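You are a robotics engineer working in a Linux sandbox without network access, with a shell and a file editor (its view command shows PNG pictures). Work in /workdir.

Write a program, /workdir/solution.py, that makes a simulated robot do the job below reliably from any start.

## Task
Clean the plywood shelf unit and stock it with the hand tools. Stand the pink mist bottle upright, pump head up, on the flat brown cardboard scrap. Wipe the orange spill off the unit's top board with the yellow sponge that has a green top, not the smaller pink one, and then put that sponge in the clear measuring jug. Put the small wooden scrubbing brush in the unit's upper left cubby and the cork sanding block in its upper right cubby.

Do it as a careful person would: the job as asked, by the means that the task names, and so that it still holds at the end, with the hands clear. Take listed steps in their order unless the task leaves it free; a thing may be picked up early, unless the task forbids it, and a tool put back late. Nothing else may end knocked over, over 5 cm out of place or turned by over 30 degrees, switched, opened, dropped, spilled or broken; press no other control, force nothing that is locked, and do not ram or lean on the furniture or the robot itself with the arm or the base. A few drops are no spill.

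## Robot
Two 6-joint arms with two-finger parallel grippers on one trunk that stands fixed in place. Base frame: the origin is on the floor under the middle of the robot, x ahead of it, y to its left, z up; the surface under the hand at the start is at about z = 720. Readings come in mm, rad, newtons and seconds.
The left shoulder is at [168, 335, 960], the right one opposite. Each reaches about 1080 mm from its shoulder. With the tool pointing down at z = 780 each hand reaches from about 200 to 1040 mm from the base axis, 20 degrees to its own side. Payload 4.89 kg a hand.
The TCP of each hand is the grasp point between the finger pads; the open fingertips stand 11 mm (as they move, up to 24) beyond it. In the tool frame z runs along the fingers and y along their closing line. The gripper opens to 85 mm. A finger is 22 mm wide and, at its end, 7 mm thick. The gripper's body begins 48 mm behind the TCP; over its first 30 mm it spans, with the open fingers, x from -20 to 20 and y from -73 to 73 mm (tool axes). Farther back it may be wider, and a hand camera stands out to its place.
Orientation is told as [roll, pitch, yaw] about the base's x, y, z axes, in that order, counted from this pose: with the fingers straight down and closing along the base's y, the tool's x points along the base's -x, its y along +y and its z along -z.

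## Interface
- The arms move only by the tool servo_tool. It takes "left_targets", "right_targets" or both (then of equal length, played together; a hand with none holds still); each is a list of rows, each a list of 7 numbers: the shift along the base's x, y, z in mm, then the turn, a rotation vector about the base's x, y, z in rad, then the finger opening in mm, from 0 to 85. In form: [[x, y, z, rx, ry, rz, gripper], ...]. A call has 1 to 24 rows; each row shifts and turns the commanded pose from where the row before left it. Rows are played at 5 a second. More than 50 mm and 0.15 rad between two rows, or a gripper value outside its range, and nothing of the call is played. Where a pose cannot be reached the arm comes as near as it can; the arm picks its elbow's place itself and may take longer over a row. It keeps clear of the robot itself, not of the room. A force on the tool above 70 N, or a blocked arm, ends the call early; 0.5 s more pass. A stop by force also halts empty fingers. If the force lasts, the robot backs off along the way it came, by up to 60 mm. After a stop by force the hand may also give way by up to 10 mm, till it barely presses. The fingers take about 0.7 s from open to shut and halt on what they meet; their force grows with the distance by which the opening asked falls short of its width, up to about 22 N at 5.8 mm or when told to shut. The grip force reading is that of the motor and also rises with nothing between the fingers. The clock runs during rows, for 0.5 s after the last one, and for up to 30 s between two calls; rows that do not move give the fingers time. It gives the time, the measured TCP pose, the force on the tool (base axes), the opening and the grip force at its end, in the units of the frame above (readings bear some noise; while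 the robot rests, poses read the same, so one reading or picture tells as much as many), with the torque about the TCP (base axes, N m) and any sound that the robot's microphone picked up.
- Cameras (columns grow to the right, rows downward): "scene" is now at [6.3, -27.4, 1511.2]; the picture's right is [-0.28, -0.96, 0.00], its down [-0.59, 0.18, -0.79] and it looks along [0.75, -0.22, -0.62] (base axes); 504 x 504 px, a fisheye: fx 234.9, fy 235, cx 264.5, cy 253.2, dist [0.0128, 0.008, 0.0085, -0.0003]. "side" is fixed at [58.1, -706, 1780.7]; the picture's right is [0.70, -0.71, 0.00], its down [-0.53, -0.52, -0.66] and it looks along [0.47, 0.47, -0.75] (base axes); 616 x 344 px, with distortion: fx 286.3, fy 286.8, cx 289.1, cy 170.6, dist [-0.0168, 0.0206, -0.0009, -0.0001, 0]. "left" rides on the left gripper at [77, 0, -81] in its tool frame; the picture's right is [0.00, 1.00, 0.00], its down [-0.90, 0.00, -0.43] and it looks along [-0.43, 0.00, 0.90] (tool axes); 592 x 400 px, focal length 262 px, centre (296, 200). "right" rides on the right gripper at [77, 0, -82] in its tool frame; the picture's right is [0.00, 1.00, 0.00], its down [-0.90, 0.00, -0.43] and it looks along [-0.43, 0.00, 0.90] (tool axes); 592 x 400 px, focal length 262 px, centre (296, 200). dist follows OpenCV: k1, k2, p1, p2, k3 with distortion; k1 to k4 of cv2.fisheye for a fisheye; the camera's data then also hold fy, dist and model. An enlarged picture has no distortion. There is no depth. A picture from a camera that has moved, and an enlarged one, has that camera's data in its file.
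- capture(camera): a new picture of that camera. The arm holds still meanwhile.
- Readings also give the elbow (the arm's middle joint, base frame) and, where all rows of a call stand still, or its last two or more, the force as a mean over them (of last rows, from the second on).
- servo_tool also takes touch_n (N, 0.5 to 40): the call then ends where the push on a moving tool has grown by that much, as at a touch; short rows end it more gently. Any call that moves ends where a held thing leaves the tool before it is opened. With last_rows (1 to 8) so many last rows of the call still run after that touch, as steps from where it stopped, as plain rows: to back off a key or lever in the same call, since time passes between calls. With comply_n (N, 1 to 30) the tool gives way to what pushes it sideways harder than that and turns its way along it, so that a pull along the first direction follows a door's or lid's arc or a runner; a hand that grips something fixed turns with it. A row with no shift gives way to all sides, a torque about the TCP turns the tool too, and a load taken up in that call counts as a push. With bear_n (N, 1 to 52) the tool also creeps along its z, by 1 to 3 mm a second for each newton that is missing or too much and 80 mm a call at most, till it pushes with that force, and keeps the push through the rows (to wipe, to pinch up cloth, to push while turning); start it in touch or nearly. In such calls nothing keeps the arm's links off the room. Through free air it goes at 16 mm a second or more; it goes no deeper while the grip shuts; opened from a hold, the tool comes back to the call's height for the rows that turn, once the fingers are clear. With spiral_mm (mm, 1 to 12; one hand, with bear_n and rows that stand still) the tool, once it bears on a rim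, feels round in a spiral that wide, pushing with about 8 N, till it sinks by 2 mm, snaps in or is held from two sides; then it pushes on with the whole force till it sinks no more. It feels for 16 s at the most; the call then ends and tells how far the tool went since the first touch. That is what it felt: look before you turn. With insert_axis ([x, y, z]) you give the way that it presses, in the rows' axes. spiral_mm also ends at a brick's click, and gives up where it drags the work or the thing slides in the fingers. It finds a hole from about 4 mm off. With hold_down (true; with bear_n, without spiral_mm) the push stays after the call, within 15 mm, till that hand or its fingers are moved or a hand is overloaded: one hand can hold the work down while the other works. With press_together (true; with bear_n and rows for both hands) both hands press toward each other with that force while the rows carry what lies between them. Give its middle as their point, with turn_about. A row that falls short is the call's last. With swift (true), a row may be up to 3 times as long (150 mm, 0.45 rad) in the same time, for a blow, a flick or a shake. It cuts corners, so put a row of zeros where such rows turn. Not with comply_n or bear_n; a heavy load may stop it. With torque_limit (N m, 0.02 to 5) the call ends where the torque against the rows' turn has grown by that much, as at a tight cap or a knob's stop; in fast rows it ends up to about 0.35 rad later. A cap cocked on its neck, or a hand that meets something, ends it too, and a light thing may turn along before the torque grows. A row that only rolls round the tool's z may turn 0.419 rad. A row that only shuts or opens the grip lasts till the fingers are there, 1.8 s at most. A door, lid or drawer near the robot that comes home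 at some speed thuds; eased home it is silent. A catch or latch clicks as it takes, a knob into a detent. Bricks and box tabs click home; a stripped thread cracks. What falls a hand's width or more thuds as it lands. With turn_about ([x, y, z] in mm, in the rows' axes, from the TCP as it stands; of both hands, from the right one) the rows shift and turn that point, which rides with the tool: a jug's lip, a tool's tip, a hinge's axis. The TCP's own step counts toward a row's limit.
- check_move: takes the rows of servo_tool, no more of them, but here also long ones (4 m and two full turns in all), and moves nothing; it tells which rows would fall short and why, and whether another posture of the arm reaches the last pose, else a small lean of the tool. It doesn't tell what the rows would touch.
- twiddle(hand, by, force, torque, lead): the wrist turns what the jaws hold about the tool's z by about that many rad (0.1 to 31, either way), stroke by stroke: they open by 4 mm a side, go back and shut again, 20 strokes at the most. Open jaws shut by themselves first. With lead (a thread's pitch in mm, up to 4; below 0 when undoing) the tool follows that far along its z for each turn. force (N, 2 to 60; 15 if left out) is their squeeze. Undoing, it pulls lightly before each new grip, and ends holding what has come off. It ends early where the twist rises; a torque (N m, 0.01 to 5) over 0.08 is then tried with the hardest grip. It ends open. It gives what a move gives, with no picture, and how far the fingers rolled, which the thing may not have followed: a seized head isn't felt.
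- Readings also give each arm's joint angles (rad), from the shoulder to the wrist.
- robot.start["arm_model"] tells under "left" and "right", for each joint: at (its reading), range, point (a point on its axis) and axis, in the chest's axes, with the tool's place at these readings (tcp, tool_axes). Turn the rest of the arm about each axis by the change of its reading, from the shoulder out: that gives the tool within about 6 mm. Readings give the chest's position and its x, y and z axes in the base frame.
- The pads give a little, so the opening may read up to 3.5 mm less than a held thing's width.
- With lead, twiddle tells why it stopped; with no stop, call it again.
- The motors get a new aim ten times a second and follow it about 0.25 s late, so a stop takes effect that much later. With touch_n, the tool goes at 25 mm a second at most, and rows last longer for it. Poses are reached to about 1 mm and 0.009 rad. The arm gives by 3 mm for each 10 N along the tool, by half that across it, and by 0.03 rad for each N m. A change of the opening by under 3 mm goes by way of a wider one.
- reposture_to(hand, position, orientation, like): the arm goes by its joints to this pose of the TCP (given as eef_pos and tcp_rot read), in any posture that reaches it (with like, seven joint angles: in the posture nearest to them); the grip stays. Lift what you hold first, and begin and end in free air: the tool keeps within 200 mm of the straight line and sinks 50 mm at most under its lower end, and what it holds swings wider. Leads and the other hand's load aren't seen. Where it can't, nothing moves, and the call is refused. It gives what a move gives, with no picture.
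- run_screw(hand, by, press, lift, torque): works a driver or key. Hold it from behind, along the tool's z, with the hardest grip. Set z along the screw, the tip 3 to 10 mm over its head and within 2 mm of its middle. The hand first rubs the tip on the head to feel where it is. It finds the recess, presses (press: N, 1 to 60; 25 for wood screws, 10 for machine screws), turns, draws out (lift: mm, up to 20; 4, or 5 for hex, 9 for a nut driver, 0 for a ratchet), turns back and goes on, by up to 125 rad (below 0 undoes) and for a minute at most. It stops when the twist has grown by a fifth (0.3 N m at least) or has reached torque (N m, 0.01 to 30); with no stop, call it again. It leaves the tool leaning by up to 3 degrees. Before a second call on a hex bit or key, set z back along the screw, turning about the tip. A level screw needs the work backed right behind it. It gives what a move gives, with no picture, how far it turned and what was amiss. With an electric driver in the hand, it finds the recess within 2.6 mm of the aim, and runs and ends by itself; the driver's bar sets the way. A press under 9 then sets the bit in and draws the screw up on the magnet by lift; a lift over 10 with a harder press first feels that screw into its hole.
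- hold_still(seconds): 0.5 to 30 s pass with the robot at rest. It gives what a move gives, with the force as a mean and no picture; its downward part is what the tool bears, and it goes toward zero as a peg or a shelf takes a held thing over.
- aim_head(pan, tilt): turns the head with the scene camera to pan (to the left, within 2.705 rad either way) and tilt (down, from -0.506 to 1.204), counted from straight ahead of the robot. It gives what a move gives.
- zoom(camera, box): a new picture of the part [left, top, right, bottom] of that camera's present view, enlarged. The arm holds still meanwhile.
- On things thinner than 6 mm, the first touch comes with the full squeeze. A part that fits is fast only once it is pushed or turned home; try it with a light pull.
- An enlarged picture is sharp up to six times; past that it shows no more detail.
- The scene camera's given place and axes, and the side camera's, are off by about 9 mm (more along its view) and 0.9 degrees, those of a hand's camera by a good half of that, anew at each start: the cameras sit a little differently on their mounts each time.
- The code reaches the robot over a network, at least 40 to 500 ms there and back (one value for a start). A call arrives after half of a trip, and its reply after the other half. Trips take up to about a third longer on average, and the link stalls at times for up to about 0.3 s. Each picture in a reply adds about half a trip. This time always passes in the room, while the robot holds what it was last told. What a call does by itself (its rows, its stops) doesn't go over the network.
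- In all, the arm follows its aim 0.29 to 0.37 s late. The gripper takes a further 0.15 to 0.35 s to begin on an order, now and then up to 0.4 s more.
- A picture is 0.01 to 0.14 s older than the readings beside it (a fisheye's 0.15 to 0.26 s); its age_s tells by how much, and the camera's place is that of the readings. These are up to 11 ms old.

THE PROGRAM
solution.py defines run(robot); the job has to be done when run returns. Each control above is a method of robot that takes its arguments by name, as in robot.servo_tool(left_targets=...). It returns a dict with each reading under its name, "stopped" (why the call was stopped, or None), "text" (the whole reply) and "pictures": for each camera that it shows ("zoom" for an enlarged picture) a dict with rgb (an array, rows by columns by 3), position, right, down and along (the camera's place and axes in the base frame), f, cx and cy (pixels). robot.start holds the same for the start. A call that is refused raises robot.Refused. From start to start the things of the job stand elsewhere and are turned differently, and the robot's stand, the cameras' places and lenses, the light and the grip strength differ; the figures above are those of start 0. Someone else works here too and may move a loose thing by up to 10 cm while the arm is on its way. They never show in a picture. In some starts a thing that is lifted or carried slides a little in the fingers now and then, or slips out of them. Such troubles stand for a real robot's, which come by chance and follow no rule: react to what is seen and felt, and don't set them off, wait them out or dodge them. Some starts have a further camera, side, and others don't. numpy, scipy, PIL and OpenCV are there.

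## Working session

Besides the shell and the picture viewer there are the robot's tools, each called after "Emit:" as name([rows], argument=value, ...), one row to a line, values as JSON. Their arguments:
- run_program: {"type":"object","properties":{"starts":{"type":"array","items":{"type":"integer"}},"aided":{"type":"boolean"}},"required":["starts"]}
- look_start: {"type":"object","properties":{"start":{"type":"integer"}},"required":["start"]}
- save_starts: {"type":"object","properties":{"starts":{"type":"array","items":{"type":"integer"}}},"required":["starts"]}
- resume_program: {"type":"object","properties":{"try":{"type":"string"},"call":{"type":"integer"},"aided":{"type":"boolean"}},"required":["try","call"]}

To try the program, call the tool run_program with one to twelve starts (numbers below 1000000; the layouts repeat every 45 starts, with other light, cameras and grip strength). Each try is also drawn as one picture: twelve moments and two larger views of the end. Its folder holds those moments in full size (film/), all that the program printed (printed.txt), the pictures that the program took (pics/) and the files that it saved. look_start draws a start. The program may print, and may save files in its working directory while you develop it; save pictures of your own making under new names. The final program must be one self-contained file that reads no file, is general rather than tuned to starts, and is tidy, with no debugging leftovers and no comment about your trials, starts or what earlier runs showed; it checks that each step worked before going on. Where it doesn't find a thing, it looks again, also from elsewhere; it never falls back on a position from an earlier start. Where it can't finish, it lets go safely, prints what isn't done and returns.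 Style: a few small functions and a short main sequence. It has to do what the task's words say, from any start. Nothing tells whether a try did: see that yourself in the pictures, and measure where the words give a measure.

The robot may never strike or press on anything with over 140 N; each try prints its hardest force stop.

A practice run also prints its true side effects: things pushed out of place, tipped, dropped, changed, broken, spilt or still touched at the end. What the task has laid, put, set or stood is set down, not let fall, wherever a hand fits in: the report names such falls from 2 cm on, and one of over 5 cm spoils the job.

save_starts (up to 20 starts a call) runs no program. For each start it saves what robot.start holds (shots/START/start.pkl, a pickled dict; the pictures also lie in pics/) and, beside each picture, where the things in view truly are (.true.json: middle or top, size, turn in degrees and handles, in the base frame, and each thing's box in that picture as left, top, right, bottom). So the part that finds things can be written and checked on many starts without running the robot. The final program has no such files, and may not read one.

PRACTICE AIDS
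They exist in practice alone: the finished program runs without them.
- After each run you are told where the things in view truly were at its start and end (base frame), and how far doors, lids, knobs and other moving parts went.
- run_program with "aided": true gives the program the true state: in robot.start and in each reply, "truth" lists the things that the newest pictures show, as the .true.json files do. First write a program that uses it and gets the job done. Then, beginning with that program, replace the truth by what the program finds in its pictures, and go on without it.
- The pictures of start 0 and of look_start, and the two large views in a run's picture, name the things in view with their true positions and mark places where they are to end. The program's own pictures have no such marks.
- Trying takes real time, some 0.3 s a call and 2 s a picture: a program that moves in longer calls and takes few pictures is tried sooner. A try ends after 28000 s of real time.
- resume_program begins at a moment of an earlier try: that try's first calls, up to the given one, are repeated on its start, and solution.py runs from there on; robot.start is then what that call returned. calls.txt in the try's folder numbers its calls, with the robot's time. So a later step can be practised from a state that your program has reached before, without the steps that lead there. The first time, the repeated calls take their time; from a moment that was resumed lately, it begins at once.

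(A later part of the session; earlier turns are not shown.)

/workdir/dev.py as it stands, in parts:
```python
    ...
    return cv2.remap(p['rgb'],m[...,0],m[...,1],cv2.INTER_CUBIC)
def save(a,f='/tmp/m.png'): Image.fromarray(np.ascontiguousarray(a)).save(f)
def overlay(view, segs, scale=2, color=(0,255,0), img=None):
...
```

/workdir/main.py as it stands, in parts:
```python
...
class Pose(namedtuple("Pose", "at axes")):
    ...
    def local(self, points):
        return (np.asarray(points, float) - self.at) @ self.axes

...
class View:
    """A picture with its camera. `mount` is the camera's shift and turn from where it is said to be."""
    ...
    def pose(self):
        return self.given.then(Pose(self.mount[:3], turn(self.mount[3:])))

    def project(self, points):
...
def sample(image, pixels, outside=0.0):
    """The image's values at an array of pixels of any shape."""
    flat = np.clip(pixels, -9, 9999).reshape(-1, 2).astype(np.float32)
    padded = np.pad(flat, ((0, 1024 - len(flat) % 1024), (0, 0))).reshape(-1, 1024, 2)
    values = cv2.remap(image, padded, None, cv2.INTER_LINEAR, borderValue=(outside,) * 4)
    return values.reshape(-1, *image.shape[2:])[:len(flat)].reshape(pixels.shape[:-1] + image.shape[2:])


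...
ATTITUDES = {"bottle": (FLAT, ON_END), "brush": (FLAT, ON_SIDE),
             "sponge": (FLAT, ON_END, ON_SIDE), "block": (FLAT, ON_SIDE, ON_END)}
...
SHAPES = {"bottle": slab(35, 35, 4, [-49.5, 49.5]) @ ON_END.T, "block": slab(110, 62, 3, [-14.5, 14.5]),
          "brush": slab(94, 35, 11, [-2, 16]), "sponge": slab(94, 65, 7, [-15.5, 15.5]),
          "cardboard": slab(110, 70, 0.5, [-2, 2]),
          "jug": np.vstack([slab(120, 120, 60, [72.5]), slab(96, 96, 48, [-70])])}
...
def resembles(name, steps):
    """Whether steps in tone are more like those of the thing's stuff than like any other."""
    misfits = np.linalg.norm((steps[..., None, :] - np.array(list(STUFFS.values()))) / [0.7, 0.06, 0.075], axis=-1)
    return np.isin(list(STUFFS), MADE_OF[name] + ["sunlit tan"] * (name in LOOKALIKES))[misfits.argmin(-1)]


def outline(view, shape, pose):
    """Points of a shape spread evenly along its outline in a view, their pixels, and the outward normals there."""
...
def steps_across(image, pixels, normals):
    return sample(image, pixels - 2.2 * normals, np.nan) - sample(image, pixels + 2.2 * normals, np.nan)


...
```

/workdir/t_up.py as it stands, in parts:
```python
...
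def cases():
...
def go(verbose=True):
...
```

```bash
cd /workdir; cat parts/00_head.py parts/30_things.py parts/35_finding.py
```

```text
"""Clean the plywood shelf unit and stock it with the hand tools.

The head's camera finds the unit, the hands' cameras find the loose things and the spill. Each step of the job is an
action and a check by sight; the action is repeated till the check holds. See `run` at the end.

Lengths are in mm, angles in rad, places in the robot's base frame unless a frame is named.
"""
from collections import namedtuple
from contextlib import suppress
from copy import copy
from functools import lru_cache, partial
from itertools import islice, product

import cv2
import numpy as np
from scipy.optimize import least_squares
from scipy.spatial.transform import Rotation

X, Y, Z = np.eye(3)
TABLE = 720.0


class Trouble(Exception):
    """A step could not be done."""


# ---------------------------------------------------------------- geometry

def turn(vector):
    return cv2.Rodrigues(np.asarray(vector, float))[0]


def turn_vector(axes):
    return Rotation.from_matrix(axes).as_rotvec()


def level(heading):
    return np.array([np.cos(heading), np.sin(heading), 0.0])


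def bearing(vector):
    return np.arctan2(vector[1], vector[0])


def wrapped(angle, period=2 * np.pi):
    return (angle + period / 2) % period - period / 2


def grid(*values):
    """All combinations of the given values, one to a row."""
    return np.stack(np.meshgrid(*values, indexing="ij"), -1).reshape(-1, len(values)).astype(float)


class Pose(namedtuple("Pose", "at axes")):
    """A frame: its origin, and its axes as columns."""

    @classmethod
    def flat(cls, x, y, z, heading):
        return cls(np.array([x, y, z], float), turn(Z * heading))

    @property
    def heading(self):
        return bearing(self.axes[:, 0])

    def place(self, points):
        return np.asarray(points, float) @ self.axes.T + self.at

    def local(self, points):
        return (np.asarray(points, float) - self.at) @ self.axes

    def moved(self, shift):
        return Pose(self.at + shift, self.axes)

    def then(self, other):
        return Pose(self.place(other.at), self.axes @ other.axes)

    def inverse(self):
        return Pose(-self.at @ self.axes, self.axes.T)
# ---------------------------------------------------------------- the loose things
# A thing's frame lies in its middle, x along it. The bottle's x points to its foot, the jug's to its handle.

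SIZES = {"bottle": (101, 35, 35), "block": (110, 62, 30), "brush": (95, 36, 34), "sponge": (94, 65, 32),
         "cardboard": (110, 70, 4), "jug": (120, 120, 145)}
SOFT = {"sponge": 0.34, "cardboard": 0.88}  # to what share of their width the fingers squeeze things that give
PARTS = {name: [((0, 0, 0), size)] for name, size in SIZES.items()}
PARTS["bottle"] += [((-71, 0, 0), (41, 24, 24))]
PARTS["jug"] = [((14, 0, 0), (173, 30, 145)), ((0, 0, 0), (120, 85, 145)), ((0, 0, 0), (85, 120, 145))]
FLAT, ON_SIDE, _, _ = ROLLS = [turn(X * k * np.pi / 2) for k in range(4)]
ON_END, LEANING = turn(Y * np.pi / 2), turn(Y * 0.92)
ATTITUDES = {"bottle": (FLAT, ON_END), "brush": (FLAT, ON_SIDE),
             "sponge": (FLAT, ON_END, ON_SIDE), "block": (FLAT, ON_SIDE, ON_END)}
HALF_TURNS = [FLAT] + [turn(axis * np.pi) for axis in (Z, X, Y)]
SYMMETRIES = {"bottle": ROLLS, "brush": HALF_TURNS[:2], "cardboard": HALF_TURNS[:2],
              "sponge": HALF_TURNS, "block": HALF_TURNS}


def slab(length, width, corner, heights):
    """Points around a rectangle with round corners, at each of the heights."""
    angles = (np.arange(24) + 0.5) * np.pi / 12
    ways = np.column_stack([np.cos(angles), np.sin(angles)])
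    rim = np.sign(ways) * [length / 2 - corner, width / 2 - corner] + ways * corner
    return np.vstack([np.column_stack([rim, np.full(24, z)]) for z in heights])


# The shape of what shows in a thing's colour; of the brush that's its wooden back.
SHAPES = {"bottle": slab(35, 35, 4, [-49.5, 49.5]) @ ON_END.T, "block": slab(110, 62, 3, [-14.5, 14.5]),
          "brush": slab(94, 35, 11, [-2, 16]), "sponge": slab(94, 65, 7, [-15.5, 15.5]),
          "cardboard": slab(110, 70, 0.5, [-2, 2]),
          "jug": np.vstack([slab(120, 120, 60, [72.5]), slab(96, 96, 48, [-70])])}
BRISTLES = slab(78, 25, 4, [-16, -2])
# How the tones of each stuff differ from those of what lies around it.
STUFFS = {"nothing": (0, 0, 0), "pink": (0.3, 0.1, -0.27), "tan": (1.2, 0.2, 0.36), "green": (0.9, -0.59, 0.28),
          "yellow": (1.3, -0.02, 0.85), "brown": (0.6, -0.01, 0.15), "haze": (0.75, -0.11, -0.09),
          "sunlit tan": (2.3, 0.05, 0.22)}
MADE_OF = {"bottle": ["pink"], "block": ["tan", "sunlit tan"], "brush": ["tan", "sunlit tan"],
           "sponge": ["green", "yellow"], "cardboard": ["brown"], "jug": ["haze"]}
LOOKALIKES = {"block", "brush", "cardboard"}


def stands(pose):
    return abs(pose.axes[2, 0]) > 0.7


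def height_of(name, axes):
    return np.abs(axes[2]) @ SIZES[name]


def level_under(name, pose):
    """The height of what a thing at this pose rests on."""
    return min((TABLE, SHELF, BOARD), key=lambda z: abs(pose.at[2] - height_of(name, pose.axes) / 2 - z))


def faces(name, pose):
    """The poses in which a thing looks the same."""
    return [Pose(pose.at, pose.axes @ axes) for axes in SYMMETRIES[name]]


def lies_flat(name, pose):
    return any(face.axes[2, 2] > 0.9 for face in faces(name, pose))


def apart(a, b):
    """How far the ends of a thing are from each other in two poses."""
    return np.linalg.norm(a.at - b.at) + 45 * np.linalg.norm(turn_vector(b.axes @ a.axes.T))
# ---------------------------------------------------------------- finding things in a picture

def tinted(view, name):
    """The picture as one weighted sum of its tones, which is about 1 higher on the thing than around it."""
    spread = np.array([0.35, 0.07, 0.07])
    return view.tones @ np.float32(np.linalg.pinv([STUFFS[stuff] / spread for stuff in MADE_OF[name]]).sum(1) / spread)


def resembles(name, steps):
    """Whether steps in tone are more like those of the thing's stuff than like any other."""
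    misfits = np.linalg.norm((steps[..., None, :] - np.array(list(STUFFS.values()))) / [0.7, 0.06, 0.075], axis=-1)
    return np.isin(list(STUFFS), MADE_OF[name] + ["sunlit tan"] * (name in LOOKALIKES))[misfits.argmin(-1)]


def outline(view, shape, pose):
    """Points of a shape spread evenly along its outline in a view, their pixels, and the outward normals there."""
    pixels = view.project(pose.place(shape))
    ring = cv2.convexHull(pixels.astype(np.float32), returnPoints=False)[:, 0]
    ring = np.append(ring, ring[0])
    sides = np.diff(pixels[ring], axis=0)
    run = np.append(0, np.cumsum(np.linalg.norm(sides, axis=1)))
    marks = (np.arange(60) + 0.5) / 60 * run[-1]
    points = np.column_stack([np.interp(marks, run, column) for column in shape[ring].T])
    normals = sides[np.searchsorted(run, marks) - 1][:, ::-1] * [1, -1]
    return points, view.project(pose.place(points)), normals / (np.linalg.norm(normals, axis=1, keepdims=True) + 1e-9)


def steps_across(image, pixels, normals):
    return sample(image, pixels - 2.2 * normals, np.nan) - sample(image, pixels + 2.2 * normals, np.nan)


def fit_outline(view, image, shape, pose, reaches, trust=0.0):
    """Shift and turn a shape on its level till its outline lies on the image's edges; `trust` holds it back."""
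    def shifted(values):
        return Pose(pose.at + [values[0], values[1], 0], turn(Z * values[2] / 45) @ pose.axes)

    per_mm, slides = view.picture["f"] / np.linalg.norm(pose.at - view.pose.at), np.linspace(-1, 1, 33)
    moved = np.zeros(3)
    for reach in reaches:
        points, pixels, normals = outline(view, shape, pose)
        shifts = slides * max(reach * per_mm, 2.5)
        rays = pixels[:, None] + shifts[:, None] * normals[:, None]
        steps = np.nan_to_num(steps_across(image, rays, normals[:, None]))
        peaks = (steps >= np.roll(steps, 1, 1)) & (steps >= np.roll(steps, -1, 1)) & (np.abs(slides) < 1)
        merits = peaks * (np.minimum(steps, 0.7) - 0.15 * np.abs(slides))
        misses, merit = shifts[merits.argmax(1)], np.maximum(merits.max(1), 0)
        slopes = np.column_stack([np.sum((view.project(shifted(unit).place(points)) - pixels) * normals, 1)
                                  for unit in np.eye(3)])
        values = np.zeros(3)
        for slack in (1, 0.5, 0.25, 0.25):
            weighted = slopes.T * merit / (1 + ((misses - slopes @ values) / (slack * shifts[-1])) ** 2)
            values = np.linalg.solve(weighted @ slopes + (0.05 * per_mm ** 2 + trust) * np.eye(3),
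                                     weighted @ misses - trust * moved)
        pose, moved = shifted(values), moved + values
    return pose


def agreement(view, image, name, pose):
    """How well a thing's outline shows in a view, and how well its stuff does, each from 0 to 1."""
    _, pixels, normals = outline(view, SHAPES[name], pose)
    steps, around = steps_across(image, pixels, normals), sample(view.tones, pixels + 4 * normals, np.nan)
    seen = np.isfinite(steps + around[:, 0])
    if seen.mean() < 0.4 or view.pose.local(pose.at)[2] < 60:
        return 0.0, 0.0
    middle = pixels.mean(0)
    inside = sample(view.tones, middle + np.multiply.outer([0.3, 0.55, 0.8], pixels[seen] - middle), np.nan)
    filled = resembles(name, inside - np.median(around[seen], axis=0)).mean()
    return np.clip(steps[seen] / 0.5, 0, 1).mean() * min(1, seen.mean() + 0.1), min(1, filled / 0.6)


def covered(view, points):
    """The mask of the pixels within the points' outline."""
    corners = cv2.convexHull(np.round(view.project(points) * 8).astype(np.int32))
    return cv2.fillConvexPoly(np.zeros(view.grey.shape, np.uint8), corners, 1, shift=3) > 0


def rolled(view, pose):
    """The brush's pose, rolled so that its wooden back and its white bristles are where the view shows them."""
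    near = covered(view, pose.place(slab(130, 80, 40, [-17, 17]))) & np.isfinite(view.tones[..., 0])
    pale, redder, yellower = (view.tones[near] - np.median(view.tones[near], axis=0)).T
    wood = np.clip((redder + yellower) / np.percentile(redder + yellower, 96) * 3.3 - 1.1, 0, 1)
    white = np.clip(pale / 0.5, 0, 1) * (1 - wood)

    def merit(pose):
        back, bristles = (covered(view, pose.place(shape))[near] for shape in (SHAPES["brush"], BRISTLES))
        back &= ~(bristles & (pose.local(view.pose.at)[2] < 0))
        bristles &= ~back
        wooden = wood[back].sum() / np.maximum(wood, back).sum()
        bristly = white[bristles].sum() / (bristles.sum() + 0.2 * back.sum() + 1)
        return wooden + 0.8 * max(bristly - 0.25, 0) + 0.12 * lies_flat("brush", pose)

    image = tinted(view, "brush")
    other = max((fit_outline(view, image, SHAPES["brush"], Pose(pose.at, pose.axes @ roll), (20, 12, 6, 3))
                 for roll in ROLLS[1:]), key=merit)
    return other if merit(other) > merit(pose) + 0.04 else pose


def likely_places(view, name, attitude, spots):
    """Of the spots, those over which the view shows a patch of about the thing's size and stuff."""
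    places = spots + Z * height_of(name, attitude) / 2
    places = places[np.isfinite(sample(view.tones, view.project(places), np.nan)[:, 0])]
    if not len(places):
        return
    ring = np.array([level(angle) for angle in np.arange(12) * np.pi / 6])
    spans = np.sort(np.abs(attitude[:2]) @ SIZES[name])
    inner, outer = (sample(view.tones, view.project(places[:, None] + ring * radius), np.nan)
                    for radius in (0.3 * spans[0], 0.6 * spans[1] + 15))
    around = usual(outer, axis=1)[:, None]
    contrast = resembles(name, inner - around).mean(1) - 0.5 * resembles(name, outer - around).mean(1)
    for _ in range(8):
        if contrast.max() > 0.4:
            near = np.linalg.norm(places - places[contrast.argmax()], axis=1) < 45
            yield places[near & (contrast > 0.8 * contrast.max())].mean(0)
            contrast[near] = 0
```

```bash
cd /workdir; cat parts/60_seeing.py parts/90_job.py; cat t_up.py t_replay.py
```

```text
# ---------------------------------------------------------------- looking for things

# How the hand's camera looks at each level: distances, leans, and whether the camera is over the fingers.
OUTLOOKS = {TABLE: ((520, 450, 600, 380), (0.26, 0.45, 0.1, 0.65), [False]),
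            SHELF: ((260, 300, 230, 350), (1.0, 1.15, 0.85, 1.3), [True]),
            BOARD: ((260, 300, 230, 350), (0.8, 0.95, 0.65, 1.1), [True])}
# Places in the unit's frame which, looked at in turn, show all that the job's things can lie on.
LOOKOUTS = [(-330, 200, TABLE), (-330, -330, TABLE), (60, 100, SHELF), (-330, -50, TABLE), (70, 0, BOARD),
            (60, -100, SHELF), (-420, 420, TABLE), (-420, -500, TABLE), (-150, 100, TABLE), (-150, -300, TABLE)]


def spots_in_sight(cell, name, view):
    """Places where a thing can rest and the view shows it well: on the table, and in or on the unit."""
    eye = cell.unit.local(view.pose.at)
    table = grid(np.arange(-550, -50, 10), np.arange(-640, 560, 10), [TABLE])
    table = table[(table[:, 0] < -130) | (table[:, 1] < OUTER)]
    shelves = grid(np.arange(0, 250, 10), np.arange(-170, 171, 10), [BOARD if name == "sponge" else SHELF])
    front = eye + (shelves - eye) * eye[0] / (eye[0] - shelves[:, :1] - 1e-6)
    shelves = shelves[(np.abs(front[:, 1]) < INNER) & ((front[:, 2] < CEILING) | (name == "sponge"))]
    spots = np.vstack([table, shelves] if name in GRIPS else [table])
    far = np.linalg.norm(spots - eye, axis=1)
    return cell.unit.place(spots[(far < 720) & (eye[2] - spots[:, 2] > 0.35 * far)])


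def sought(cell, name, view, expected=None):
    """A thing's best score and pose in a view: as expected, else moved a little; or anywhere if it has no known place.

    Only a thing that has been lost may lie otherwise than flat.
    """
    spots, scored = spots_in_sight(cell, name, view), [(0, None)]
    attitudes = ATTITUDES.get(name, [FLAT]) if name in cell.last_places else [FLAT]
    if expected:
        image = tinted(view, name)
        pose = fit_outline(view, image, SHAPES[name], expected, (12, 6, 3), trust=0.5)
        scored.append((agreement(view, image, name, pose)[0] + 0.2, pose))
        spots, attitudes = spots[np.linalg.norm(spots - expected.at, axis=1) < 150], [expected.axes]
    view = view.without([pose.place(SHAPES[other]) for other, pose in cell.things.items()
                         if other != name and {name, other} <= LOOKALIKES])
    image = tinted(view, name)
    for attitude in attitudes if scored[-1][0] < 1 else []:
        for at, heading in product(likely_places(view, name, attitude, spots), np.arange(4) * np.pi / 4):
            pose = fit_outline(view, image, SHAPES[name], Pose(at, turn(Z * heading) @ attitude), (25, 16, 10, 6, 3))
            scored.append((np.prod(agreement(view, image, name, pose)) - 0.08 * (attitude is not attitudes[0]), pose))
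    return max(scored, key=lambda entry: entry[0])


def pointed(view, name, pose):
    """The pose turned so that the jug's handle, or a lying bottle's white head, is where the view shows it."""
    image, per_mm = np.nan_to_num(tinted(view, "jug")), view.picture["f"] / np.linalg.norm(pose.at - view.pose.at)
    if name == "jug":
        image = np.clip(blurred(image, 2.2 * per_mm) - blurred(image, 7.7 * per_mm), -0.1, 0.2)
        part, count = [(72, 0, 48), (82, 0, 48), (92, 0, 42), (95, 0, 25), (95, 0, 5), (95, 0, -15)], 72
    else:
        part, count = grid([-58, -65, -72], [-5, 0, 5], [0]), 2 if name == "bottle" and not stands(pose) else 1
    poses = [Pose(pose.at, turn(Z * 2 * np.pi * k / count) @ pose.axes) for k in range(count)]
    return max(poses, key=lambda pose: sample(image, view.project(pose.place(part))).mean())


def locate(cell, name, view, expected=None):
    """A thing's pose as a view shows it, or None."""
    score, pose = sought(cell, name, view, expected)
    if score < (0.68 if name == "jug" else 0.76):
        return None
    if name == "brush":
        return rolled(view, pose)
    return pose if expected and apart(expected, pose) < 15 else pointed(view, name, pose)


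def shift_of(name, before, now):
    if name == "jug":
        return np.linalg.norm(now.at - before.at)
    return min(apart(before, face) for face in faces(name, now))


def observe(cell, view, but=None):
    """Note the things that a view shows for the first time, or elsewhere than they were; the clearest one first."""
    names = [name for name in SIZES if name != but and not cell.holds(name)]
    for name in sorted(names, key=lambda name: -sought(cell, name, view, cell.things.get(name))[0]):
        known = cell.things.get(name)
        found = locate(cell, name, view, known)
        if found and (known is None or shift_of(name, known, found) > 15):
            cell.things[name] = found


def look_again(cell, name, view):
    """Note a thing's pose from a view of where it's thought to be, and tell how far it's from there."""
    expected = cell.things[name]
    cell.lose(name, expected)
    found = locate(cell, name, view, expected)
    observe(cell, view, but=name)
    if found is None:
        return np.inf
    cell.things[name] = found
    return shift_of(name, expected, found)


def views_of(cell, target):
    """Views of a place in the unit's frame from a hand's camera, each from another side."""
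    at, (distances, leans, camera_over) = cell.unit.place(target), OUTLOOKS[target[2]]
    for side, arm in product((0, 0.5, -0.5), [cell.holder()] if cell.holder() else cell.arms_for(at)):
        headings = either_way(cell.unit.heading + side, 0.35, 4)
        for pose in islice(cell.vantages(arm, at, distances, headings, leans, camera_over), 1):
            cell.travel(arm, pose)
            yield cell.look(arm.name)


def search(cell, *names):
    """Look from place after place till these things are found; first where they were last."""
    lost = [cell.last_places[name] for name in names if name in cell.last_places and name not in cell.things]
    views = (view for target in lost + LOOKOUTS for view in islice(views_of(cell, target), 1 + (target in lost)))
    while missing := [name for name in names if name not in cell.things]:
        view = next(views, None)
        if view is None:
            raise Trouble(f"the {' and the '.join(missing)} wasn't found")
        observe(cell, view)


def views_showing(cell, name):
    """Fresh views of a thing, each from another side; its pose is noted from them."""
    known = cell.things[name]
    for view in islice(views_of(cell, (*cell.unit.local(known.at)[:2], level_under(name, known))), 3):
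        cell.things.setdefault(name, known)
        if look_again(cell, name, view) < np.inf:
            yield view


def inspect(cell, name):
    """A thing's pose from a fresh look at it."""
    next(views_showing(cell, name), None)
    search(cell, name)
    return cell.things[name]


def spill_in(cell, view, low, high):
    """The orange points of the top board between two corners (unit frame); None if the view doesn't show that part."""
    points = grid(np.arange(12, 270, 3), np.arange(-177, 178, 3), [BOARD])
    tones = sample(view.tones, view.project(cell.unit.place(points)), np.nan)
    inside = np.all((points[:, :2] >= low) & (points[:, :2] <= high), axis=1)
    if np.isfinite(tones[inside]).mean() < 0.9:
        return None
    _, redder, yellower = np.nan_to_num(tones - usual(tones, axis=0)).T
    orange = blurred(np.minimum(yellower, 1.6 * redder).reshape(-1, 119), 1.2).ravel()
    return points[inside & (orange > 0.13), :2]


def green_in_jug(cell, view):
    """Whether the view shows the sponge's green or yellow low in the jug, through its mouth or its wall."""
    across = np.arange(-32, 33, 4)
    inside, around = (sample(view.tones, view.project(cell.things["jug"].place(points)), np.nan)
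                      for points in (grid(across, across, np.arange(-64, 21, 6)), slab(220, 220, 110, [-72])))
    _, redder, yellower = (inside - usual(around, axis=0)).T
    return np.mean(yellower - redder > 0.2) > 0.15
# ---------------------------------------------------------------- the job

def is_placed(cell, name, fits):
    """Whether a thing's pose fits, as it's known and as a fresh look shows it."""
    if cell.holds(name):
        return False
    search(cell, name)
    return fits(cell.things[name]) and fits(inspect(cell, name))


def draw_from_wall(cell):
    """The hand is too wide for a firm grip on a bottle beside a cubby's wall: draw it aside by its shoulder."""
    grips = grips_on("bottle", [61, 64], [1.2, 1.3, 1.05])
    for _ in range(0 if cell.holds("bottle") else 4):
        search(cell, "bottle")
        pose = cell.things["bottle"]
        y = cell.unit.local(pose.at)[1]
        aside = np.mean(CUBBIES["left" if y > 0 else "right"]) - y
        if level_under("bottle", pose) != SHELF or abs(aside) < 20:
            return
        goal = pose.moved(cell.unit.axes @ [-8, 0.85 * aside, 0])
        slide(cell, "bottle", product(cell.arms_for(pose.at), grips), goal)


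def put_cardboard_back(cell):
    """If something that fell from the fingers has knocked the cardboard away, slide it back."""
    home = cell.before_fall.pop("cardboard", None)
    grips = grips_on("cardboard", [0, 25], [0], [False, True], clear=-2.5)
    for _ in range(3 if home and not cell.holder() else 0):
        search(cell, "cardboard")
        if shift_of("cardboard", home, cell.things["cardboard"]) < 18:
            return
        slide(cell, "cardboard", product(cell.arms_for(home.at), grips), home)


def stand_bottle(cell):
    put_cardboard_back(cell)
    search(cell, "cardboard")
    draw_from_wall(cell)
    arm = fetch(cell, "bottle", ways_onto_cardboard)
    set_down(cell, arm, carry(cell, arm, ways_onto_cardboard, "cardboard"))


def bottle_stands(cell):
    def on_cardboard(pose):
        return stands(pose) and np.all(np.abs(cell.things["cardboard"].local(pose.at)[:2]) < (36, 16))

    search(cell, "cardboard")
    return is_placed(cell, "bottle", on_cardboard)


def wipe_spill(cell):
    search(cell, "jug")
    arm = fetch(cell, "sponge", ways_over_spill, ways_into_jug)
    way = carry(cell, arm, ways_over_spill)
    must(arm.line(way[1]), "bringing the sponge to the board")
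    if not touch_down(arm, 7):
        raise Trouble("the sponge didn't meet the board")
    check_hold(arm)
    strokes = [pose.moved(Z * (arm.pose.at[2] - pose.at[2])) for pose in way[1:]]
    stopped = arm.line(*strokes, *strokes[::-1], step=12)
    arm.trail = [way[0], arm.pose.moved(Z * 25)]
    must(stopped, "wiping")
    withdraw(arm)


def board_is_clean(cell):
    """The first look finds the spill; later ones see what's left of it."""
    first = cell.spill is None
    if not first and not len(cell.spill):
        return True
    low, high = ((0, -INNER), (DEPTH, INNER)) if first else (cell.spill.min(0) - 15, cell.spill.max(0) + 15)
    for view in views_of(cell, (70, 0, BOARD) if first else (*cell.spill.mean(0), BOARD)):
        spill = spill_in(cell, view, low, high)
        if spill is not None and (len(spill) > 20 or not first):
            cell.spill = spill if len(spill) > 3 else spill[:0]
            return not len(cell.spill)
    raise Trouble("the spill wasn't seen")


def put_sponge_in_jug(cell):
    """The hand doesn't fit into the jug: the sponge hangs into it from the fingertips, and is let go there."""
    search(cell, "jug")
    arm = fetch(cell, "sponge", ways_into_jug)
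    way = carry(cell, arm, ways_into_jug, "jug")
    must(arm.line(way[1], touch_n=10), "bringing the sponge to the jug")
    must(arm.line(way[2], step=4, touch_n=3), "lowering the sponge into the jug")
    arm.held, cell.things["sponge"] = None, Pose(cell.things["jug"].at - Z * 25, ON_END)
    arm.set_grip(74)
    withdraw(arm)


def sponge_is_in_jug(cell):
    search(cell, "jug")
    sponge = cell.things.get("sponge")
    if cell.holder() or sponge and not cell.in_jug(sponge):
        return False
    if any(green_in_jug(cell, view) for view in views_showing(cell, "jug")):
        cell.things["sponge"] = Pose(cell.things["jug"].at - Z * 25, ON_END)
        return True
    if sponge:
        cell.lose("sponge", sponge)
    return False


def stow(cell, name, side):
    def ways(cell, _):
        return ways_into_cubby(cell, name, side)

    arm = fetch(cell, name, ways)
    set_down(cell, arm, carry(cell, arm, ways))


def is_stowed(cell, name, side):
    def inside(pose):
        corners, (right, left) = cell.unit.local(pose.place(SHAPES[name])), CUBBIES[side]
        within = (corners > (-3, right - 8, SHELF - 8)) & (corners < (DEPTH, left + 8, CEILING))
        return lies_flat(name, pose) and within.all()

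    return is_placed(cell, name, inside)


def achieve(cell, act, is_done):
    """Act till the result is seen, a few times at most; tells whether it was."""
    for attempts_left in range(7, -1, -1):
        try:
            if is_done(cell):
                return True
            if attempts_left:
                act(cell)
        except (Trouble, cell.robot.Refused) as trouble:
            print("Trouble:", trouble)
            with suppress(Trouble, cell.robot.Refused):
                recover(cell)
    return False


STEPS = {"the mist bottle stands on the cardboard": (stand_bottle, bottle_stands),
         "the spill is wiped off": (wipe_spill, board_is_clean),
         "the sponge is in the jug": (put_sponge_in_jug, sponge_is_in_jug),
         "the brush is in the left cubby": [partial(step, name="brush", side="left") for step in (stow, is_stowed)],
         "the block is in the right cubby": [partial(step, name="block", side="right") for step in (stow, is_stowed)]}


def run(robot):
    cell, undone = Cell(robot), list(STEPS)
    try:
        find_unit(cell)
        for arm in cell.arms:
            measure_unit(cell, arm)
        with suppress(Trouble):
            search(cell, *SIZES)
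        for _ in range(2):  # the second round sees that all still holds
            undone = [goal for goal, step in STEPS.items() if not achieve(cell, *step)]
        for arm in cell.arms:
            cell.travel(arm, REST)
    except (Trouble, robot.Refused) as trouble:
        print("Trouble:", trouble)
    print("Not done: " + "; ".join(undone) if undone else "The job is done.")
"""tipped brushes: how well does a search for a lost brush do?"""
from data import *
import sys, glob, os, main
from dev import load
def cases():
    if os.path.exists('/tmp/up.pkl'): return pickle.load(open('/tmp/up.pkl','rb'))
    out=[]
    for d in sorted(glob.glob('runs/02[2-9]_*')+glob.glob('runs/034_*')):
        try: r=pickle.load(open(d+'/rec.pkl','rb'))
        except FileNotFoundError: continue
        for i,x in enumerate(r['rec']):
            t=x['truth'].get(NAMES['brush'])
            if t and t.get('tilt',0)>45 and not x.get('held') and not x.get('tag') and t['centre'][2]<760:
                out.append((f'{d[5:8]}_{d[14:]}:{i}',x['pic'],r['mounts'][x['cam']],r['unit'],x['things'],np.array(t['centre']),t['tilt']))
    p=match_unit(View(load('runs/036_start113/pics/007_scene.png'),np.zeros(6)))[0]
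    for n in ('288_left','292_left','305_left','310_right','316_left','319_left','327_left','344_right'):
        out.append(('113:'+n,load(f'runs/036_start113/pics/{n}.png'),np.zeros(6),tuple(Pose.flat(p[0],p[1],0,p[2])),{'block':tuple(Pose.flat(660,95,735,np.radians(-27)))},None,180))
    pickle.dump(out,open('/tmp/up.pkl','wb')); return out
class C: pass
def go(verbose=True):
    res=[]
    for key,pic,m,unit,things,at,tilt in cases():
        c=C(); c.unit=Pose(*unit); c.things={k:Pose(*p) for k,p in things.items() if k!='brush'}; c.last_places={'brush':0}
        v=View(pic,m); sp=spots_in_sight(c,'brush',v)
        if at is not None:
            px=v.project(at)
            if not len(sp) or np.linalg.norm(sp-at,axis=1).min()>30 or not(30<px[0]<562 and 30<px[1]<300): continue
        s,p=sought(c,'brush',v)
        err=np.nan if p is None or at is None else np.linalg.norm((p.at-at)[:2])
        ag=agreement(v,tinted(v,'brush'),'brush',p) if p else (0,0)
        res.append((tilt>150,s>=0.76 and not err>25))
        if verbose and (not res[-1][1] or at is None): print(key,tilt,'s%.2f'%s,'e%.2f f%.2f'%ag,'err%.0f'%err,p and p.at.round())
    res=np.array(res); print('upside-down',res[res[:,0],1].sum(),'/',res[:,0].sum(),' side',res[~res[:,0],1].sum(),'/',(~res[:,0]).sum())
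if __name__=='__main__': go()
"""every recorded view through observe(): with nothing known, with all known, and with each thing lost"""
from t_data import *
import sys, time, collections
pats=sys.argv[2:] or ['02*']; mode=sys.argv[1]
S=collections.Counter(); t0=time.time(); n=0
class K(Cell):
    def __init__(s,x): s.unit=x['unit']; s.things={}; s.last_places={}; s.x=x
    def holds(s,name): return bool(s.x['held']) and s.x['held'][0]==name
for pat in pats:
  for d in sorted(glob.glob('runs/'+pat)):
    for x in everything([d[5:]]):
        c=K(x); P=x['poses']; T=x.get('alltruth') or x['truth']; n+=1
        odd={k for k in NAMES if k not in P}
        def judge(names,tag):
            for k in names:
                if k in odd or k not in c.things: continue
                e=err(k,c.things[k],P[k]); S[tag,k,'bad' if e>14 else 'ok']+=1
                if e>14: print(tag,x['id'],k,'e%.0f'%e,'s%.2f %.2f'%agreement(x['view'],tinted(x['view'],k),k,c.things[k]),c.unit.local(c.things[k].at).round())
        if mode=='fresh' and x['survey'] and not x['held'] and not odd: observe(c,x['view']); judge(NAMES,mode)
        if mode=='known': c.things=dict(P); observe(c,x['view']); judge(NAMES,mode)
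        if mode=='lost':
            for k in P:
                c.things={o:p for o,p in P.items() if o!=k}; c.last_places={k:0}
                p=locate(c,k,x['view'])
                if p: c.things[k]=p; judge([k],mode)
print(sorted(S.items()),n,'%.2fs/view'%((time.time()-t0)/n))
```

```bash
cd /workdir; cat parts/70_plans.py parts/80_moves.py
```

```text
# ---------------------------------------------------------------- planning grips and ways
# A grip is the tool's pose in the thing's frame. A way is a list of the thing's poses, from free air to its place.

def backed(pose, by):
    return pose.moved(-by * pose.axes[:, 2])


def grips_on(name, offsets, leans, camera_over=(False,), rolls=(FLAT,), clear=3.5):
    """Grips across a lying thing, `offset` short of its middle, with the fingertips `clear` of what it lies on."""
    grips = []
    for offset, lean, over, roll in ranked(offsets, leans, camera_over, rolls):
        _, width, height = np.abs(roll) @ SIZES[name]
        balls, axes = hand_balls(round(width * SOFT.get(name, 1))), tool_axes(0, lean, over)
        below = (balls[:, 3] - balls[:, :3] @ axes[2])[balls[:, 2] > 0].max()
        grips.append(Pose(roll.T @ [-offset, 0, max(0, below + clear - height / 2)], roll.T @ axes))
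    return grips


GRIPS = {"bottle": grips_on("bottle", [21], [1.05, 0.87], [False, True]), "brush": grips_on("brush", [24], [0.87]),
         "sponge": grips_on("sponge", [22], [0.85, 0.95, 1.1], [True]), "block": grips_on("block", [26], [0.85])}


def way_in(name, pose, grip):
    """The tool's poses from free air to its grip on a thing."""
    grasp = pose.then(grip)
    balls = placed(backed(grasp, 150), laden(name, grip))
    rise = max(40, CRUISE + 20 - (balls[:, 2] - balls[:, 3]).min())
    return [backed(grasp, 150).moved(Z * rise), backed(grasp, 65).moved(Z * 40), grasp]


def best(options, room, enough, least):
    """The first option with enough room, else the roomiest that has the least room needed, else None."""
    choice = None
    for option in options:
        gap = room(option)
        if gap >= enough:
            return option
        if gap > least:
            choice, least = option, gap
    return choice


def room_to_grasp(cell, name, arm, grip, face):
    return cell.room_along(arm, way_in(name, face, grip), hand_balls(wide_for(name, grip)), cell.obstacles(but=[name]))


def grasp_for(cell, name, pose, holds, least, enough=9):
    """Of the holds (arm, grip), one with room to take the thing at this pose, as (arm, grip, the thing's face)."""
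    options = ((*hold, face) for hold in holds for face in faces(name, pose))
    return best(options, lambda option: room_to_grasp(cell, name, *option), enough, least)


def way_for(cell, name, arm, grip, ways):
    """Of the ways, one with room for the arm to carry the thing along it."""
    def room(way):
        boxes = cell.obstacles(but=[name, "jug"] if cell.in_jug(way[-1]) else [name])
        return cell.room_along(arm, [pose.then(grip) for pose in way], laden(name, grip), boxes)

    return best(ways, room, 8, 3)


def headings_from(arm, at):
    return either_way(bearing(at - arm.base), 0.52, 6)


def way_down(name, at, attitude, heading, stages):
    """A way that sets a thing down on a spot; each stage tells how far it's ahead of the spot, and over it."""
    rest = at + Z * height_of(name, attitude) / 2
    return [Pose(rest + ahead * level(heading) + up * Z, turn(Z * heading) @ attitude) for ahead, up in stages]


def ways_onto_cardboard(cell, arm):
    """They begin to one side, from where the hand can see the cardboard."""
    at = cell.things["cardboard"].at + Z * SIZES["cardboard"][2] / 2
    return [way_down("bottle", at, ON_END, heading + np.pi, ((110, 175), (0, 60), (0, 20)))
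            for heading in headings_from(arm, at)]


def ways_into_cubby(cell, name, side):
    rest = np.array([SIZES[name][0] / 2 + 16, np.mean(CUBBIES[side]), SHELF + SIZES[name][2] / 2])
    return [[cell.unit.then(Pose.flat(*(rest + Y * aside - back * level(yaw) + Z * up), yaw))
             for back, up in ((190, 40), (90, 20 + high), (30, 5 + high), (0, high))]
            for high in (18, 12, 7) for yaw, aside in ranked(either_way(0, 0.17, 3), either_way(0, 8, 1))]


def ways_over_spill(cell, arm):
    """Strokes across the spill, there and back in lanes that overlap."""
    low, high = cell.spill.min(0), cell.spill.max(0)
    lanes = np.linspace(low[0] + 5, high[0] - 15, int((high[0] - low[0]) / 30) + 1)
    ends = np.clip([low[1] - 45, high[1] + 45], 85 - INNER, INNER - 85)[::arm.side]
    points = [(lane, end, BOARD + 30) for lane in lanes for end in (*ends, ends[0])]
    points.insert(0, np.add(points[0], (-60, 0, 70)))
    return [[cell.unit.then(Pose.flat(*(point + 20 * level(yaw) - X * short), yaw)) for point in points]
            for short in (0, 10, 20) for yaw in either_way(0, 0.22, 4)]


def ways_into_jug(cell, arm):
    """Ways that hang the sponge into the jug's mouth by one end, from where the hand can see the jug."""
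    mouth = cell.things["jug"].at + Z * SIZES["jug"][2] / 2
    return [[Pose(mouth + shift, turn(Z * heading) @ turn(Y * 1.2))
             for shift in (Z * 150 + 150 * level(heading + side), Z * 70, Z * -39)]
            for heading in np.add(headings_from(arm, mouth), np.pi) for side in (1.33 * arm.side, -1.33 * arm.side)]


def ways_aside(cell, name, grip, holds):
    """Ways that set a thing on a bare spot before the unit, where one of the holds has room to take it.

    A thing that lay rolled over is leant on its far end if the grip allows it, so that it topples flat when let go.
    """
    roll = min(ROLLS, key=lambda roll: roll[2] @ grip.axes[:, 2])
    topples = roll is not FLAT and grip.axes[0, 2] > 0.3
    spots = grid([-330, -260, -400, -190, -460], either_way(0, 70, 4), [TABLE])
    spots = cell.unit.place(spots[np.argsort(np.hypot(spots[:, 0] + 300, spots[:, 1]))])
    for spot in spots[gaps(np.column_stack([spots, np.full(len(spots), 65)]), cell.obstacles(but=[name])) > 15]:
        headings = headings_from(holds[0][0], spot)[:5 if roll is FLAT else None]
        for attitude, heading in product([FLAT] + [ON_END] * (name == "bottle"), headings):
            if grasp_for(cell, name, way_down(name, spot, attitude, heading, [(0, 0)])[0], holds[:3], least=9):
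                if topples:
                    way = way_down(name, spot, LEANING, heading, ((-70, 175), (-70, 30), (0, 20)))
                else:
                    way = way_down(name, spot, attitude @ roll, heading, ((0, 175), (0, 60), (0, 20)))
                yield from zip(*[faces(name, pose) for pose in way])


def way_to_drag(cell, name):
    """An arm, and its tool's poses to touch a thing's top with the fingertips and draw it toward the open table."""
    pose, boxes = cell.things[name], cell.obstacles(but=[name])

    def openness(shift):
        x, y, _ = cell.unit.local(pose.at + shift)
        room = [min(60, gaps(placed(pose.moved(share * shift), filling(name)), boxes).min()) for share in (0.2, 0.5, 1)]
        return sum(room) - 0.3 * np.hypot(x + 300, y) - 1000 * (x < -490)

    def ways():
        shift = max((75 * level(k * np.pi / 8) for k in range(16)), key=openness)
        headings = either_way(bearing(-shift), 0.52, 6)
        for arm, *turned in ranked(cell.arms_for(pose.at), headings, (0.3, 0, 0.6, 0.9), (True, False)):
            axes = tool_axes(*turned)
            tip = axes @ [-9 * np.sign(axes[2, 0]), 0, fingertip(15)]
            touch = Pose(pose.at + Z * (height_of(name, pose.axes) / 2 + 12) - tip, axes)
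            yield arm, [touch.moved(step) for step in (Z * 150, 0, shift, shift + Z * 150)]

    return best(ways(), lambda option: cell.room_along(*option, hand_balls(15), boxes), 10, 3)
# ---------------------------------------------------------------- picking up and setting down

def must(stopped, doing):
    if stopped:
        raise Trouble(f"{doing}: {stopped}")


def check_hold(arm):
    if not arm.feels_something():
        raise Trouble(f"the {arm.held[0]} has left the fingers")


def withdraw(arm, **options):
    """Go back along the hand's trail to free air; after a stop, the rest of that way remains as the trail."""
    trail, arm.trail = arm.trail, []
    stopped = trail and arm.line(*trail[::-1], **options)
    arm.trail = trail[:len(trail) + 1 - len(arm.trail)] if stopped else []
    must(stopped, "withdrawing the hand")


def sighted(cell, name, arm, grip, face, tolerance):
    """The thing's face as the hand now sees it; None unless it's close to the given one, with room to grasp it."""
    if look_again(cell, name, cell.look(arm.name)) > tolerance:
        return None
    face = min(faces(name, cell.things[name]), key=lambda other: apart(face, other))
    return face if room_to_grasp(cell, name, arm, grip, face) > 2 else None


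def reach(cell, name, arm, grip, face):
    """Bring the open fingers around a thing, looking at it on the way in; False if it lies otherwise than planned.

    Where the look from close by fails but the thing is then seen in the same place as before, it goes on without.
    """
    cell.travel(arm, way_in(name, face, grip)[0])
    arm.set_grip(wide_for(name, grip))
    for wary in (True, False):
        face = sighted(cell, name, arm, grip, face, 25 if wary else 6)
        if face is None:
            return False
        must(arm.line(way_in(name, face, grip)[1], touch_n=10), f"reaching for the {name}")
        closer = sighted(cell, name, arm, grip, face, 12) if wary else face
        if closer:
            must(arm.line(closer.then(grip), touch_n=10), f"reaching for the {name}")
            return True
        withdraw(arm)
        cell.things[name] = face


def grasp(cell, name, arm, grip, face):
    if not reach(cell, name, arm, grip, face):
        return False
    del cell.things[name]
    arm.set_grip(round(SOFT.get(name, 0) * width_in(name, grip)))
    if not arm.feels_something() or name not in SOFT and abs(arm.opening - width_in(name, grip)) > 7:
        arm.set_grip(wide_for(name, grip))
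        raise Trouble(f"the fingers didn't close on the {name} as planned")
    arm.held = name, grip
    return True


def lift(arm):
    """Raise what was just grasped and take it out to free air."""
    arm.trail.append(arm.pose.moved(Z * 10))
    withdraw(arm, step=15)
    check_hold(arm)


def carry(cell, arm, ways, target=None):
    """Take the held thing to the start of one of the ways to its place, and see that the way and its target still hold.

    A target that doesn't show from there is sought from elsewhere.
    """
    name, grip = arm.held
    for _ in range(4):
        unchecked = target in cell.things
        search(cell, *filter(None, [target]))
        way = way_for(cell, name, arm, grip, ways(cell, arm))
        if way is None:
            raise Trouble(f"there is no clear way for the {name}")
        cell.travel(arm, way[0].then(grip))
        check_hold(arm)
        view = cell.look(arm.name)
        observe(cell, view, but=target)
        if not (unchecked and look_again(cell, target, view) > 4) and way_for(cell, name, arm, grip, [way]):
            return [pose.then(grip) for pose in way]
    raise Trouble(f"the place for the {name} wasn't seen to stay as it is")


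def touch_down(arm, force, by=35):
    """Lower the tool slowly till it pushes on something; tells whether it does."""
    return bool(arm.play(between(arm.pose, arm.pose.moved(-Z * by), 1.5), touch_n=force))


def let_go(cell, arm):
    (name, grip), arm.held = arm.held, None
    pose = arm.pose.then(grip.inverse())
    height = level_under(name, pose) + height_of(name, pose.axes) / 2
    cell.things[name] = Pose(np.array([*pose.at[:2], height]), pose.axes)
    if np.abs(pose.axes[2]).max() < 0.9:
        cell.lose(name, pose)
    arm.set_grip(wide_for(name, grip))


def set_down(cell, arm, way, leeway=10):
    """Lower the held thing along a way and let go. One that has slid in the fingers lands early, within `leeway`."""
    name, stopped = arm.held[0], arm.line(*way[1:], touch_n=10)
    check_hold(arm)
    if np.linalg.norm((way[-1].at - arm.pose.at)[:2]) > leeway:
        raise Trouble(f"the {name} didn't reach its place ({stopped})")
    arm.trail.append(arm.pose)
    if not (touch_down(arm, 4) or stopped or name in SOFT):
        raise Trouble(f"the {name} met nothing to rest on")
    let_go(cell, arm)
    withdraw(arm)


def lay_aside(cell, arm, holds):
    set_down(cell, arm, carry(cell, arm, lambda *_: ways_aside(cell, *arm.held, holds)), leeway=80)


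def slide(cell, name, holds, goal):
    """Grasp a thing, if one of the holds has room to, and slide it to another pose on its level."""
    plan = grasp_for(cell, name, cell.things[name], holds, 3, enough=5)
    if plan and grasp(cell, name, *plan):
        arm, grip, face = plan
        end = min(faces(name, goal), key=partial(apart, face)).then(grip)
        trail = [end.then(arm.pose.inverse()).then(pose) for pose in arm.trail]
        must(arm.line(end, step=5), f"sliding the {name}")
        let_go(cell, arm)
        arm.trail = trail
        withdraw(arm)
        inspect(cell, name)


def holds_for(cell, name, ways, next_ways):
    """The holds (arm, grip) that can take a thing along one of the ways; first those that can go on with the next."""
    holds = [(arm, grip) for grip in GRIPS[name] for arm in cell.arms_for(ways(cell, cell.arms[0])[0][-1].at)
             if way_for(cell, name, arm, grip, ways(cell, arm))]
    if not holds:
        raise Trouble(f"no arm can bring the {name} to its place")
    return sorted(holds, key=lambda hold: bool(next_ways) and not way_for(cell, name, *hold, next_ways(cell, hold[0])))


def grasp_to_move(cell, name, holds):
    """Any grasp with which a thing can be taken to a bare spot, where there is room for one of the holds."""
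    pose, both = cell.things[name], [False, True]
    if lies_flat(name, pose) or stands(pose):
        rolls, grips = [FLAT], grips_on(name, [0], [0, 0.3, 0.6], both) + GRIPS[name]
    else:
        rolls, grips = ROLLS[1:], grips_on(name, [24, 32], [0.87, 1.05, 0.6, 0.35], both, ROLLS[1:])
    grips += grips_on(name, [0, 18, 32], [0, 0.25, 0.55, 0.87], both, rolls, clear=9)
    return grasp_for(cell, name, pose, (
        (arm, grip) for grip in grips for arm in (holds[0][0], cell.other(holds[0][0]))
        if grasp_for(cell, name, pose, [(arm, grip)], 3)
        and way_for(cell, name, arm, grip, islice(ways_aside(cell, name, grip, holds), 100))), 3)


def drag_clear(cell, name):
    """Draw a thing that no hand can get around toward the open table, under the fingertips."""
    pose = inspect(cell, name)
    plan = level_under(name, pose) == TABLE and way_to_drag(cell, name)
    if not plan:
        raise Trouble(f"no hand has room to take the {name}")
    arm, (above, start, end, away) = plan
    cell.travel(arm, above)
    arm.set_grip(15)
    must(arm.line(start, touch_n=10), f"reaching for the {name}")
    if touch_down(arm, 4, by=22):
        pressed = arm.pose.moved(-Z * 3)
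        arm.line(pressed, pressed.moved(end.at - start.at), step=6)
        arm.trail = [away]
    cell.lose(name, arm.pose)
    withdraw(arm)


def fetch(cell, name, ways, next_ways=None):
    """Get a thing into a hand that can take it along one of the ways, and return that arm.

    Where no such hand has room to grasp it, it's taken some other way and laid down elsewhere first.
    """
    for _ in range(10):
        holds, holder = holds_for(cell, name, ways, next_ways), cell.holder()
        if any(arm is holder and grip is holder.held[1] for arm, grip in holds):
            return holder
        if holder:
            lay_aside(cell, holder, holds)
            continue
        search(cell, name)
        plan = grasp_for(cell, name, cell.things[name], holds, 8) or grasp_to_move(cell, name, holds)
        if plan is None:
            drag_clear(cell, name)
        elif grasp(cell, name, *plan):
            lift(plan[0])
    raise Trouble(f"the {name} couldn't be picked up")


def recover(cell):
    """Bring the hands back to free air, and lay down what they still hold."""
    for arm in cell.arms:
        arm.play([arm.pose] * 3)
        if arm.held and not arm.feels_something():
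            (name, grip), arm.held = arm.held, None
            cell.lose(name, arm.pose)
            cell.before_fall = cell.things | cell.before_fall
            arm.set_grip(wide_for(name, grip))
        withdraw(arm, touch_n=15)
        if arm.held:
            lay_aside(cell, arm, [(arm, GRIPS[arm.held[0]][0])])
```

```bash
cd /workdir; cat > t_up2.py <<'E'
import t_up, main, numpy as np, sys
from main import *
def variant(att, fill):
    main.ATTITUDES['brush']=att
    def agreement(view, image, name, pose):
        _, pixels, normals = outline(view, SHAPES[name], pose)
        steps, around = steps_across(image, pixels, normals), sample(view.tones, pixels + 4 * normals, np.nan)
        seen = np.isfinite(steps + around[:, 0])
        if seen.mean() < 0.4 or view.pose.local(pose.at)[2] < 60:
            return 0.0, 0.0
        middle = pixels.mean(0)
        inside = sample(view.tones, middle + np.multiply.outer([0.3, 0.55, 0.8], pixels[seen] - middle), np.nan)
        filled = resembles(name, inside - np.median(around[seen], axis=0)).mean()
        return np.clip(steps[seen] / 0.5, 0, 1).mean() * min(1, seen.mean() + 0.1), min(1, filled / (fill if name=='brush' and pose.axes[2,2]<0.5 else 0.6))
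    main.agreement=agreement; t_up.agreement=agreement
    print(len(att),fill); t_up.go(verbose=len(sys.argv)>1)
if __name__=='__main__':
  if len(sys.argv)>1: variant(tuple(ROLLS[:int(sys.argv[1])]),float(sys.argv[2]))
  else:
    for att,fill in ((ROLLS[:2],0.6),(ROLLS[:3],0.6),(ROLLS[:3],0.35),(ROLLS,0.35)): variant(tuple(att),fill)
E
time OMP_NUM_THREADS=1 python -W ignore t_up2.py
```

```text
2 0.6
upside-down 40 / 77  side 18 / 28
3 0.6
upside-down 41 / 77  side 18 / 28
3 0.35
upside-down 45 / 77  side 18 / 28
4 0.35
upside-down 45 / 77  side 18 / 28
real	1m58.380s
user	1m55.656s
sys	0m2.659s
```

```bash
cd /workdir; time OMP_NUM_THREADS=1 python -W ignore t_up2.py 3 0.35
```

```text
3 0.35
022_52:38 180 s0.55 e0.69 f0.80 err25 [370. 700. 737.]
022_52:40 180 s0.50 e0.67 f0.75 err25 [370. 701. 737.]
022_52:42 180 s0.46 e0.68 f0.69 err25 [370. 702. 737.]
022_52:44 180 s0.51 e0.66 f0.77 err24 [371. 701. 737.]
022_52:46 180 s0.51 e0.69 f0.74 err25 [370. 701. 737.]
022_52:48 180 s0.50 e0.65 f0.76 err25 [370. 701. 737.]
022_52:50 180 s0.63 e0.88 f0.71 err17 [378. 699. 737.]
022_52:52 180 s0.52 e0.68 f0.77 err23 [372. 701. 737.]
022_52:54 180 s0.48 e0.68 f0.71 err26 [369. 701. 737.]
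022_52:56 180 s0.72 e0.90 f0.81 err16 [379. 699. 737.]
022_52:58 180 s0.50 e0.65 f0.77 err25 [370. 701. 737.]
022_52:60 180 s0.61 e0.86 f0.71 err16 [378. 699. 737.]
022_52:62 180 s0.43 e0.64 f0.67 err25 [370. 701. 737.]
022_52:64 180 s0.44 e0.64 f0.69 err27 [368. 701. 737.]
022_52:66 180 s0.53 e0.67 f0.80 err24 [371. 701. 737.]
022_52:68 180 s0.54 e0.68 f0.79 err23 [372. 701. 737.]
022_52:70 180 s0.51 e0.67 f0.77 err23 [372. 701. 737.]
022_52:72 180 s0.51 e0.65 f0.78 err25 [370. 702. 737.]
022_52:74 180 s0.53 e0.65 f0.81 err24 [371. 701. 737.]
022_52:76 180 s0.50 e0.69 f0.73 err26 [369. 701. 737.]
022_52:78 180 s0.53 e0.69 f0.77 err23 [372. 701. 737.]
022_52:80 180 s0.58 e0.69 f0.83 err24 [371. 701. 737.]
023_52:2 180 s0.75 e0.75 f1.00 err10 [392. 684. 737.]
024_52:2 180 s0.70 e0.78 f1.00 err3 [392. 697. 737.]
024_52:5 180 s0.39 e0.46 f0.83 err43 [353. 707. 737.]
024_52:6 180 s0.39 e0.54 f0.72 err20 [375. 702. 737.]
025_58:48 77 s0.64 e0.72 f1.00 err3 [670. 444. 737.]
025_58:49 77 s0.64 e0.72 f1.00 err1 [668. 447. 738.]
025_58:53 77 s0.63 e0.71 f1.00 err4 [669. 443. 737.]
025_58:54 77 s0.64 e0.72 f1.00 err13 [667. 434. 738.]
025_58:55 77 s0.61 e0.69 f1.00 err1 [668. 446. 738.]
025_58:56 77 s0.64 e0.72 f1.00 err1 [668. 447. 738.]
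025_58:58 77 s0.64 e0.72 f1.00 err1 [668. 447. 738.]
025_58:59 77 s0.63 e0.71 f1.00 err1 [669. 447. 738.]
025_59:55 77 s0.62 e0.70 f1.00 err1 [417. 122. 738.]
025_61:36 90 s0.61 e0.69 f1.00 err3 [394. 464. 738.]
029_68:54 180 s0.66 e0.67 f0.88 err25 [503. 231. 737.]
029_68:55 180 s0.51 e0.51 f0.83 err17 [495. 237. 737.]
029_91:33 180 s0.33 e0.41 f1.00 err42 [416. 132. 737.]
029_91:34 180 s0.22 e0.30 f1.00 err50 [420. 125. 737.]
113:288_left 180 s0.81 e0.89 f1.00 errnan [490. 249. 737.]
113:292_left 180 s0.90 e0.90 f1.00 errnan [477. 240. 737.]
113:305_left 180 s0.82 e0.90 f1.00 errnan [437. 205. 737.]
113:310_right 180 s0.80 e0.88 f1.00 errnan [427. 212. 737.]
113:316_left 180 s0.54 e0.67 f0.92 errnan [445. 208. 737.]
113:319_left 180 s0.78 e0.86 f1.00 errnan [430. 209. 738.]
113:327_left 180 s0.92 e1.00 f1.00 errnan [434. 206. 737.]
113:344_right 180 s0.65 e0.73 f1.00 errnan [ 734. -120.  737.]
upside-down 45 / 77  side 18 / 28
real	0m28.042s
user	0m27.122s
sys	0m0.908s
```

```bash
cd /workdir; cat > /tmp/s.py <<'E'
import sys; sys.path.insert(0,'/workdir')
import t_up, main, numpy as np, cv2
from main import *
from PIL import Image
tiles=[]
for key,pic,m,unit,things,at,tilt in t_up.cases():
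    if key in ('022_52:38','024_52:5','025_58:48','025_59:55','025_61:36','029_68:54','029_91:33','113:316_left','113:344_right'):
        v=View(pic,m)
        px=v.project(at if at is not None else np.array([445,208,737.]) if '316' in key else np.array([734,-120,737.]))
        im=cv2.copyMakeBorder(pic['rgb'],60,60,60,60,0)
        x,y=np.round(px).astype(int)+60
        t=cv2.resize(im[y-55:y+55,x-55:x+55],(330,330),interpolation=cv2.INTER_CUBIC)
        t=(255*(t/255)**0.8).astype(np.uint8).copy()
        cv2.putText(t,key,(5,15),0,0.5,(255,255,0)); tiles.append(t)
Image.fromarray(np.vstack([np.hstack(tiles[i:i+3]) for i in (0,3,6)])).save('/tmp/m.png')
E
OMP_NUM_THREADS=1 python -W ignore /tmp/s.py
```

```text
(no output)
```

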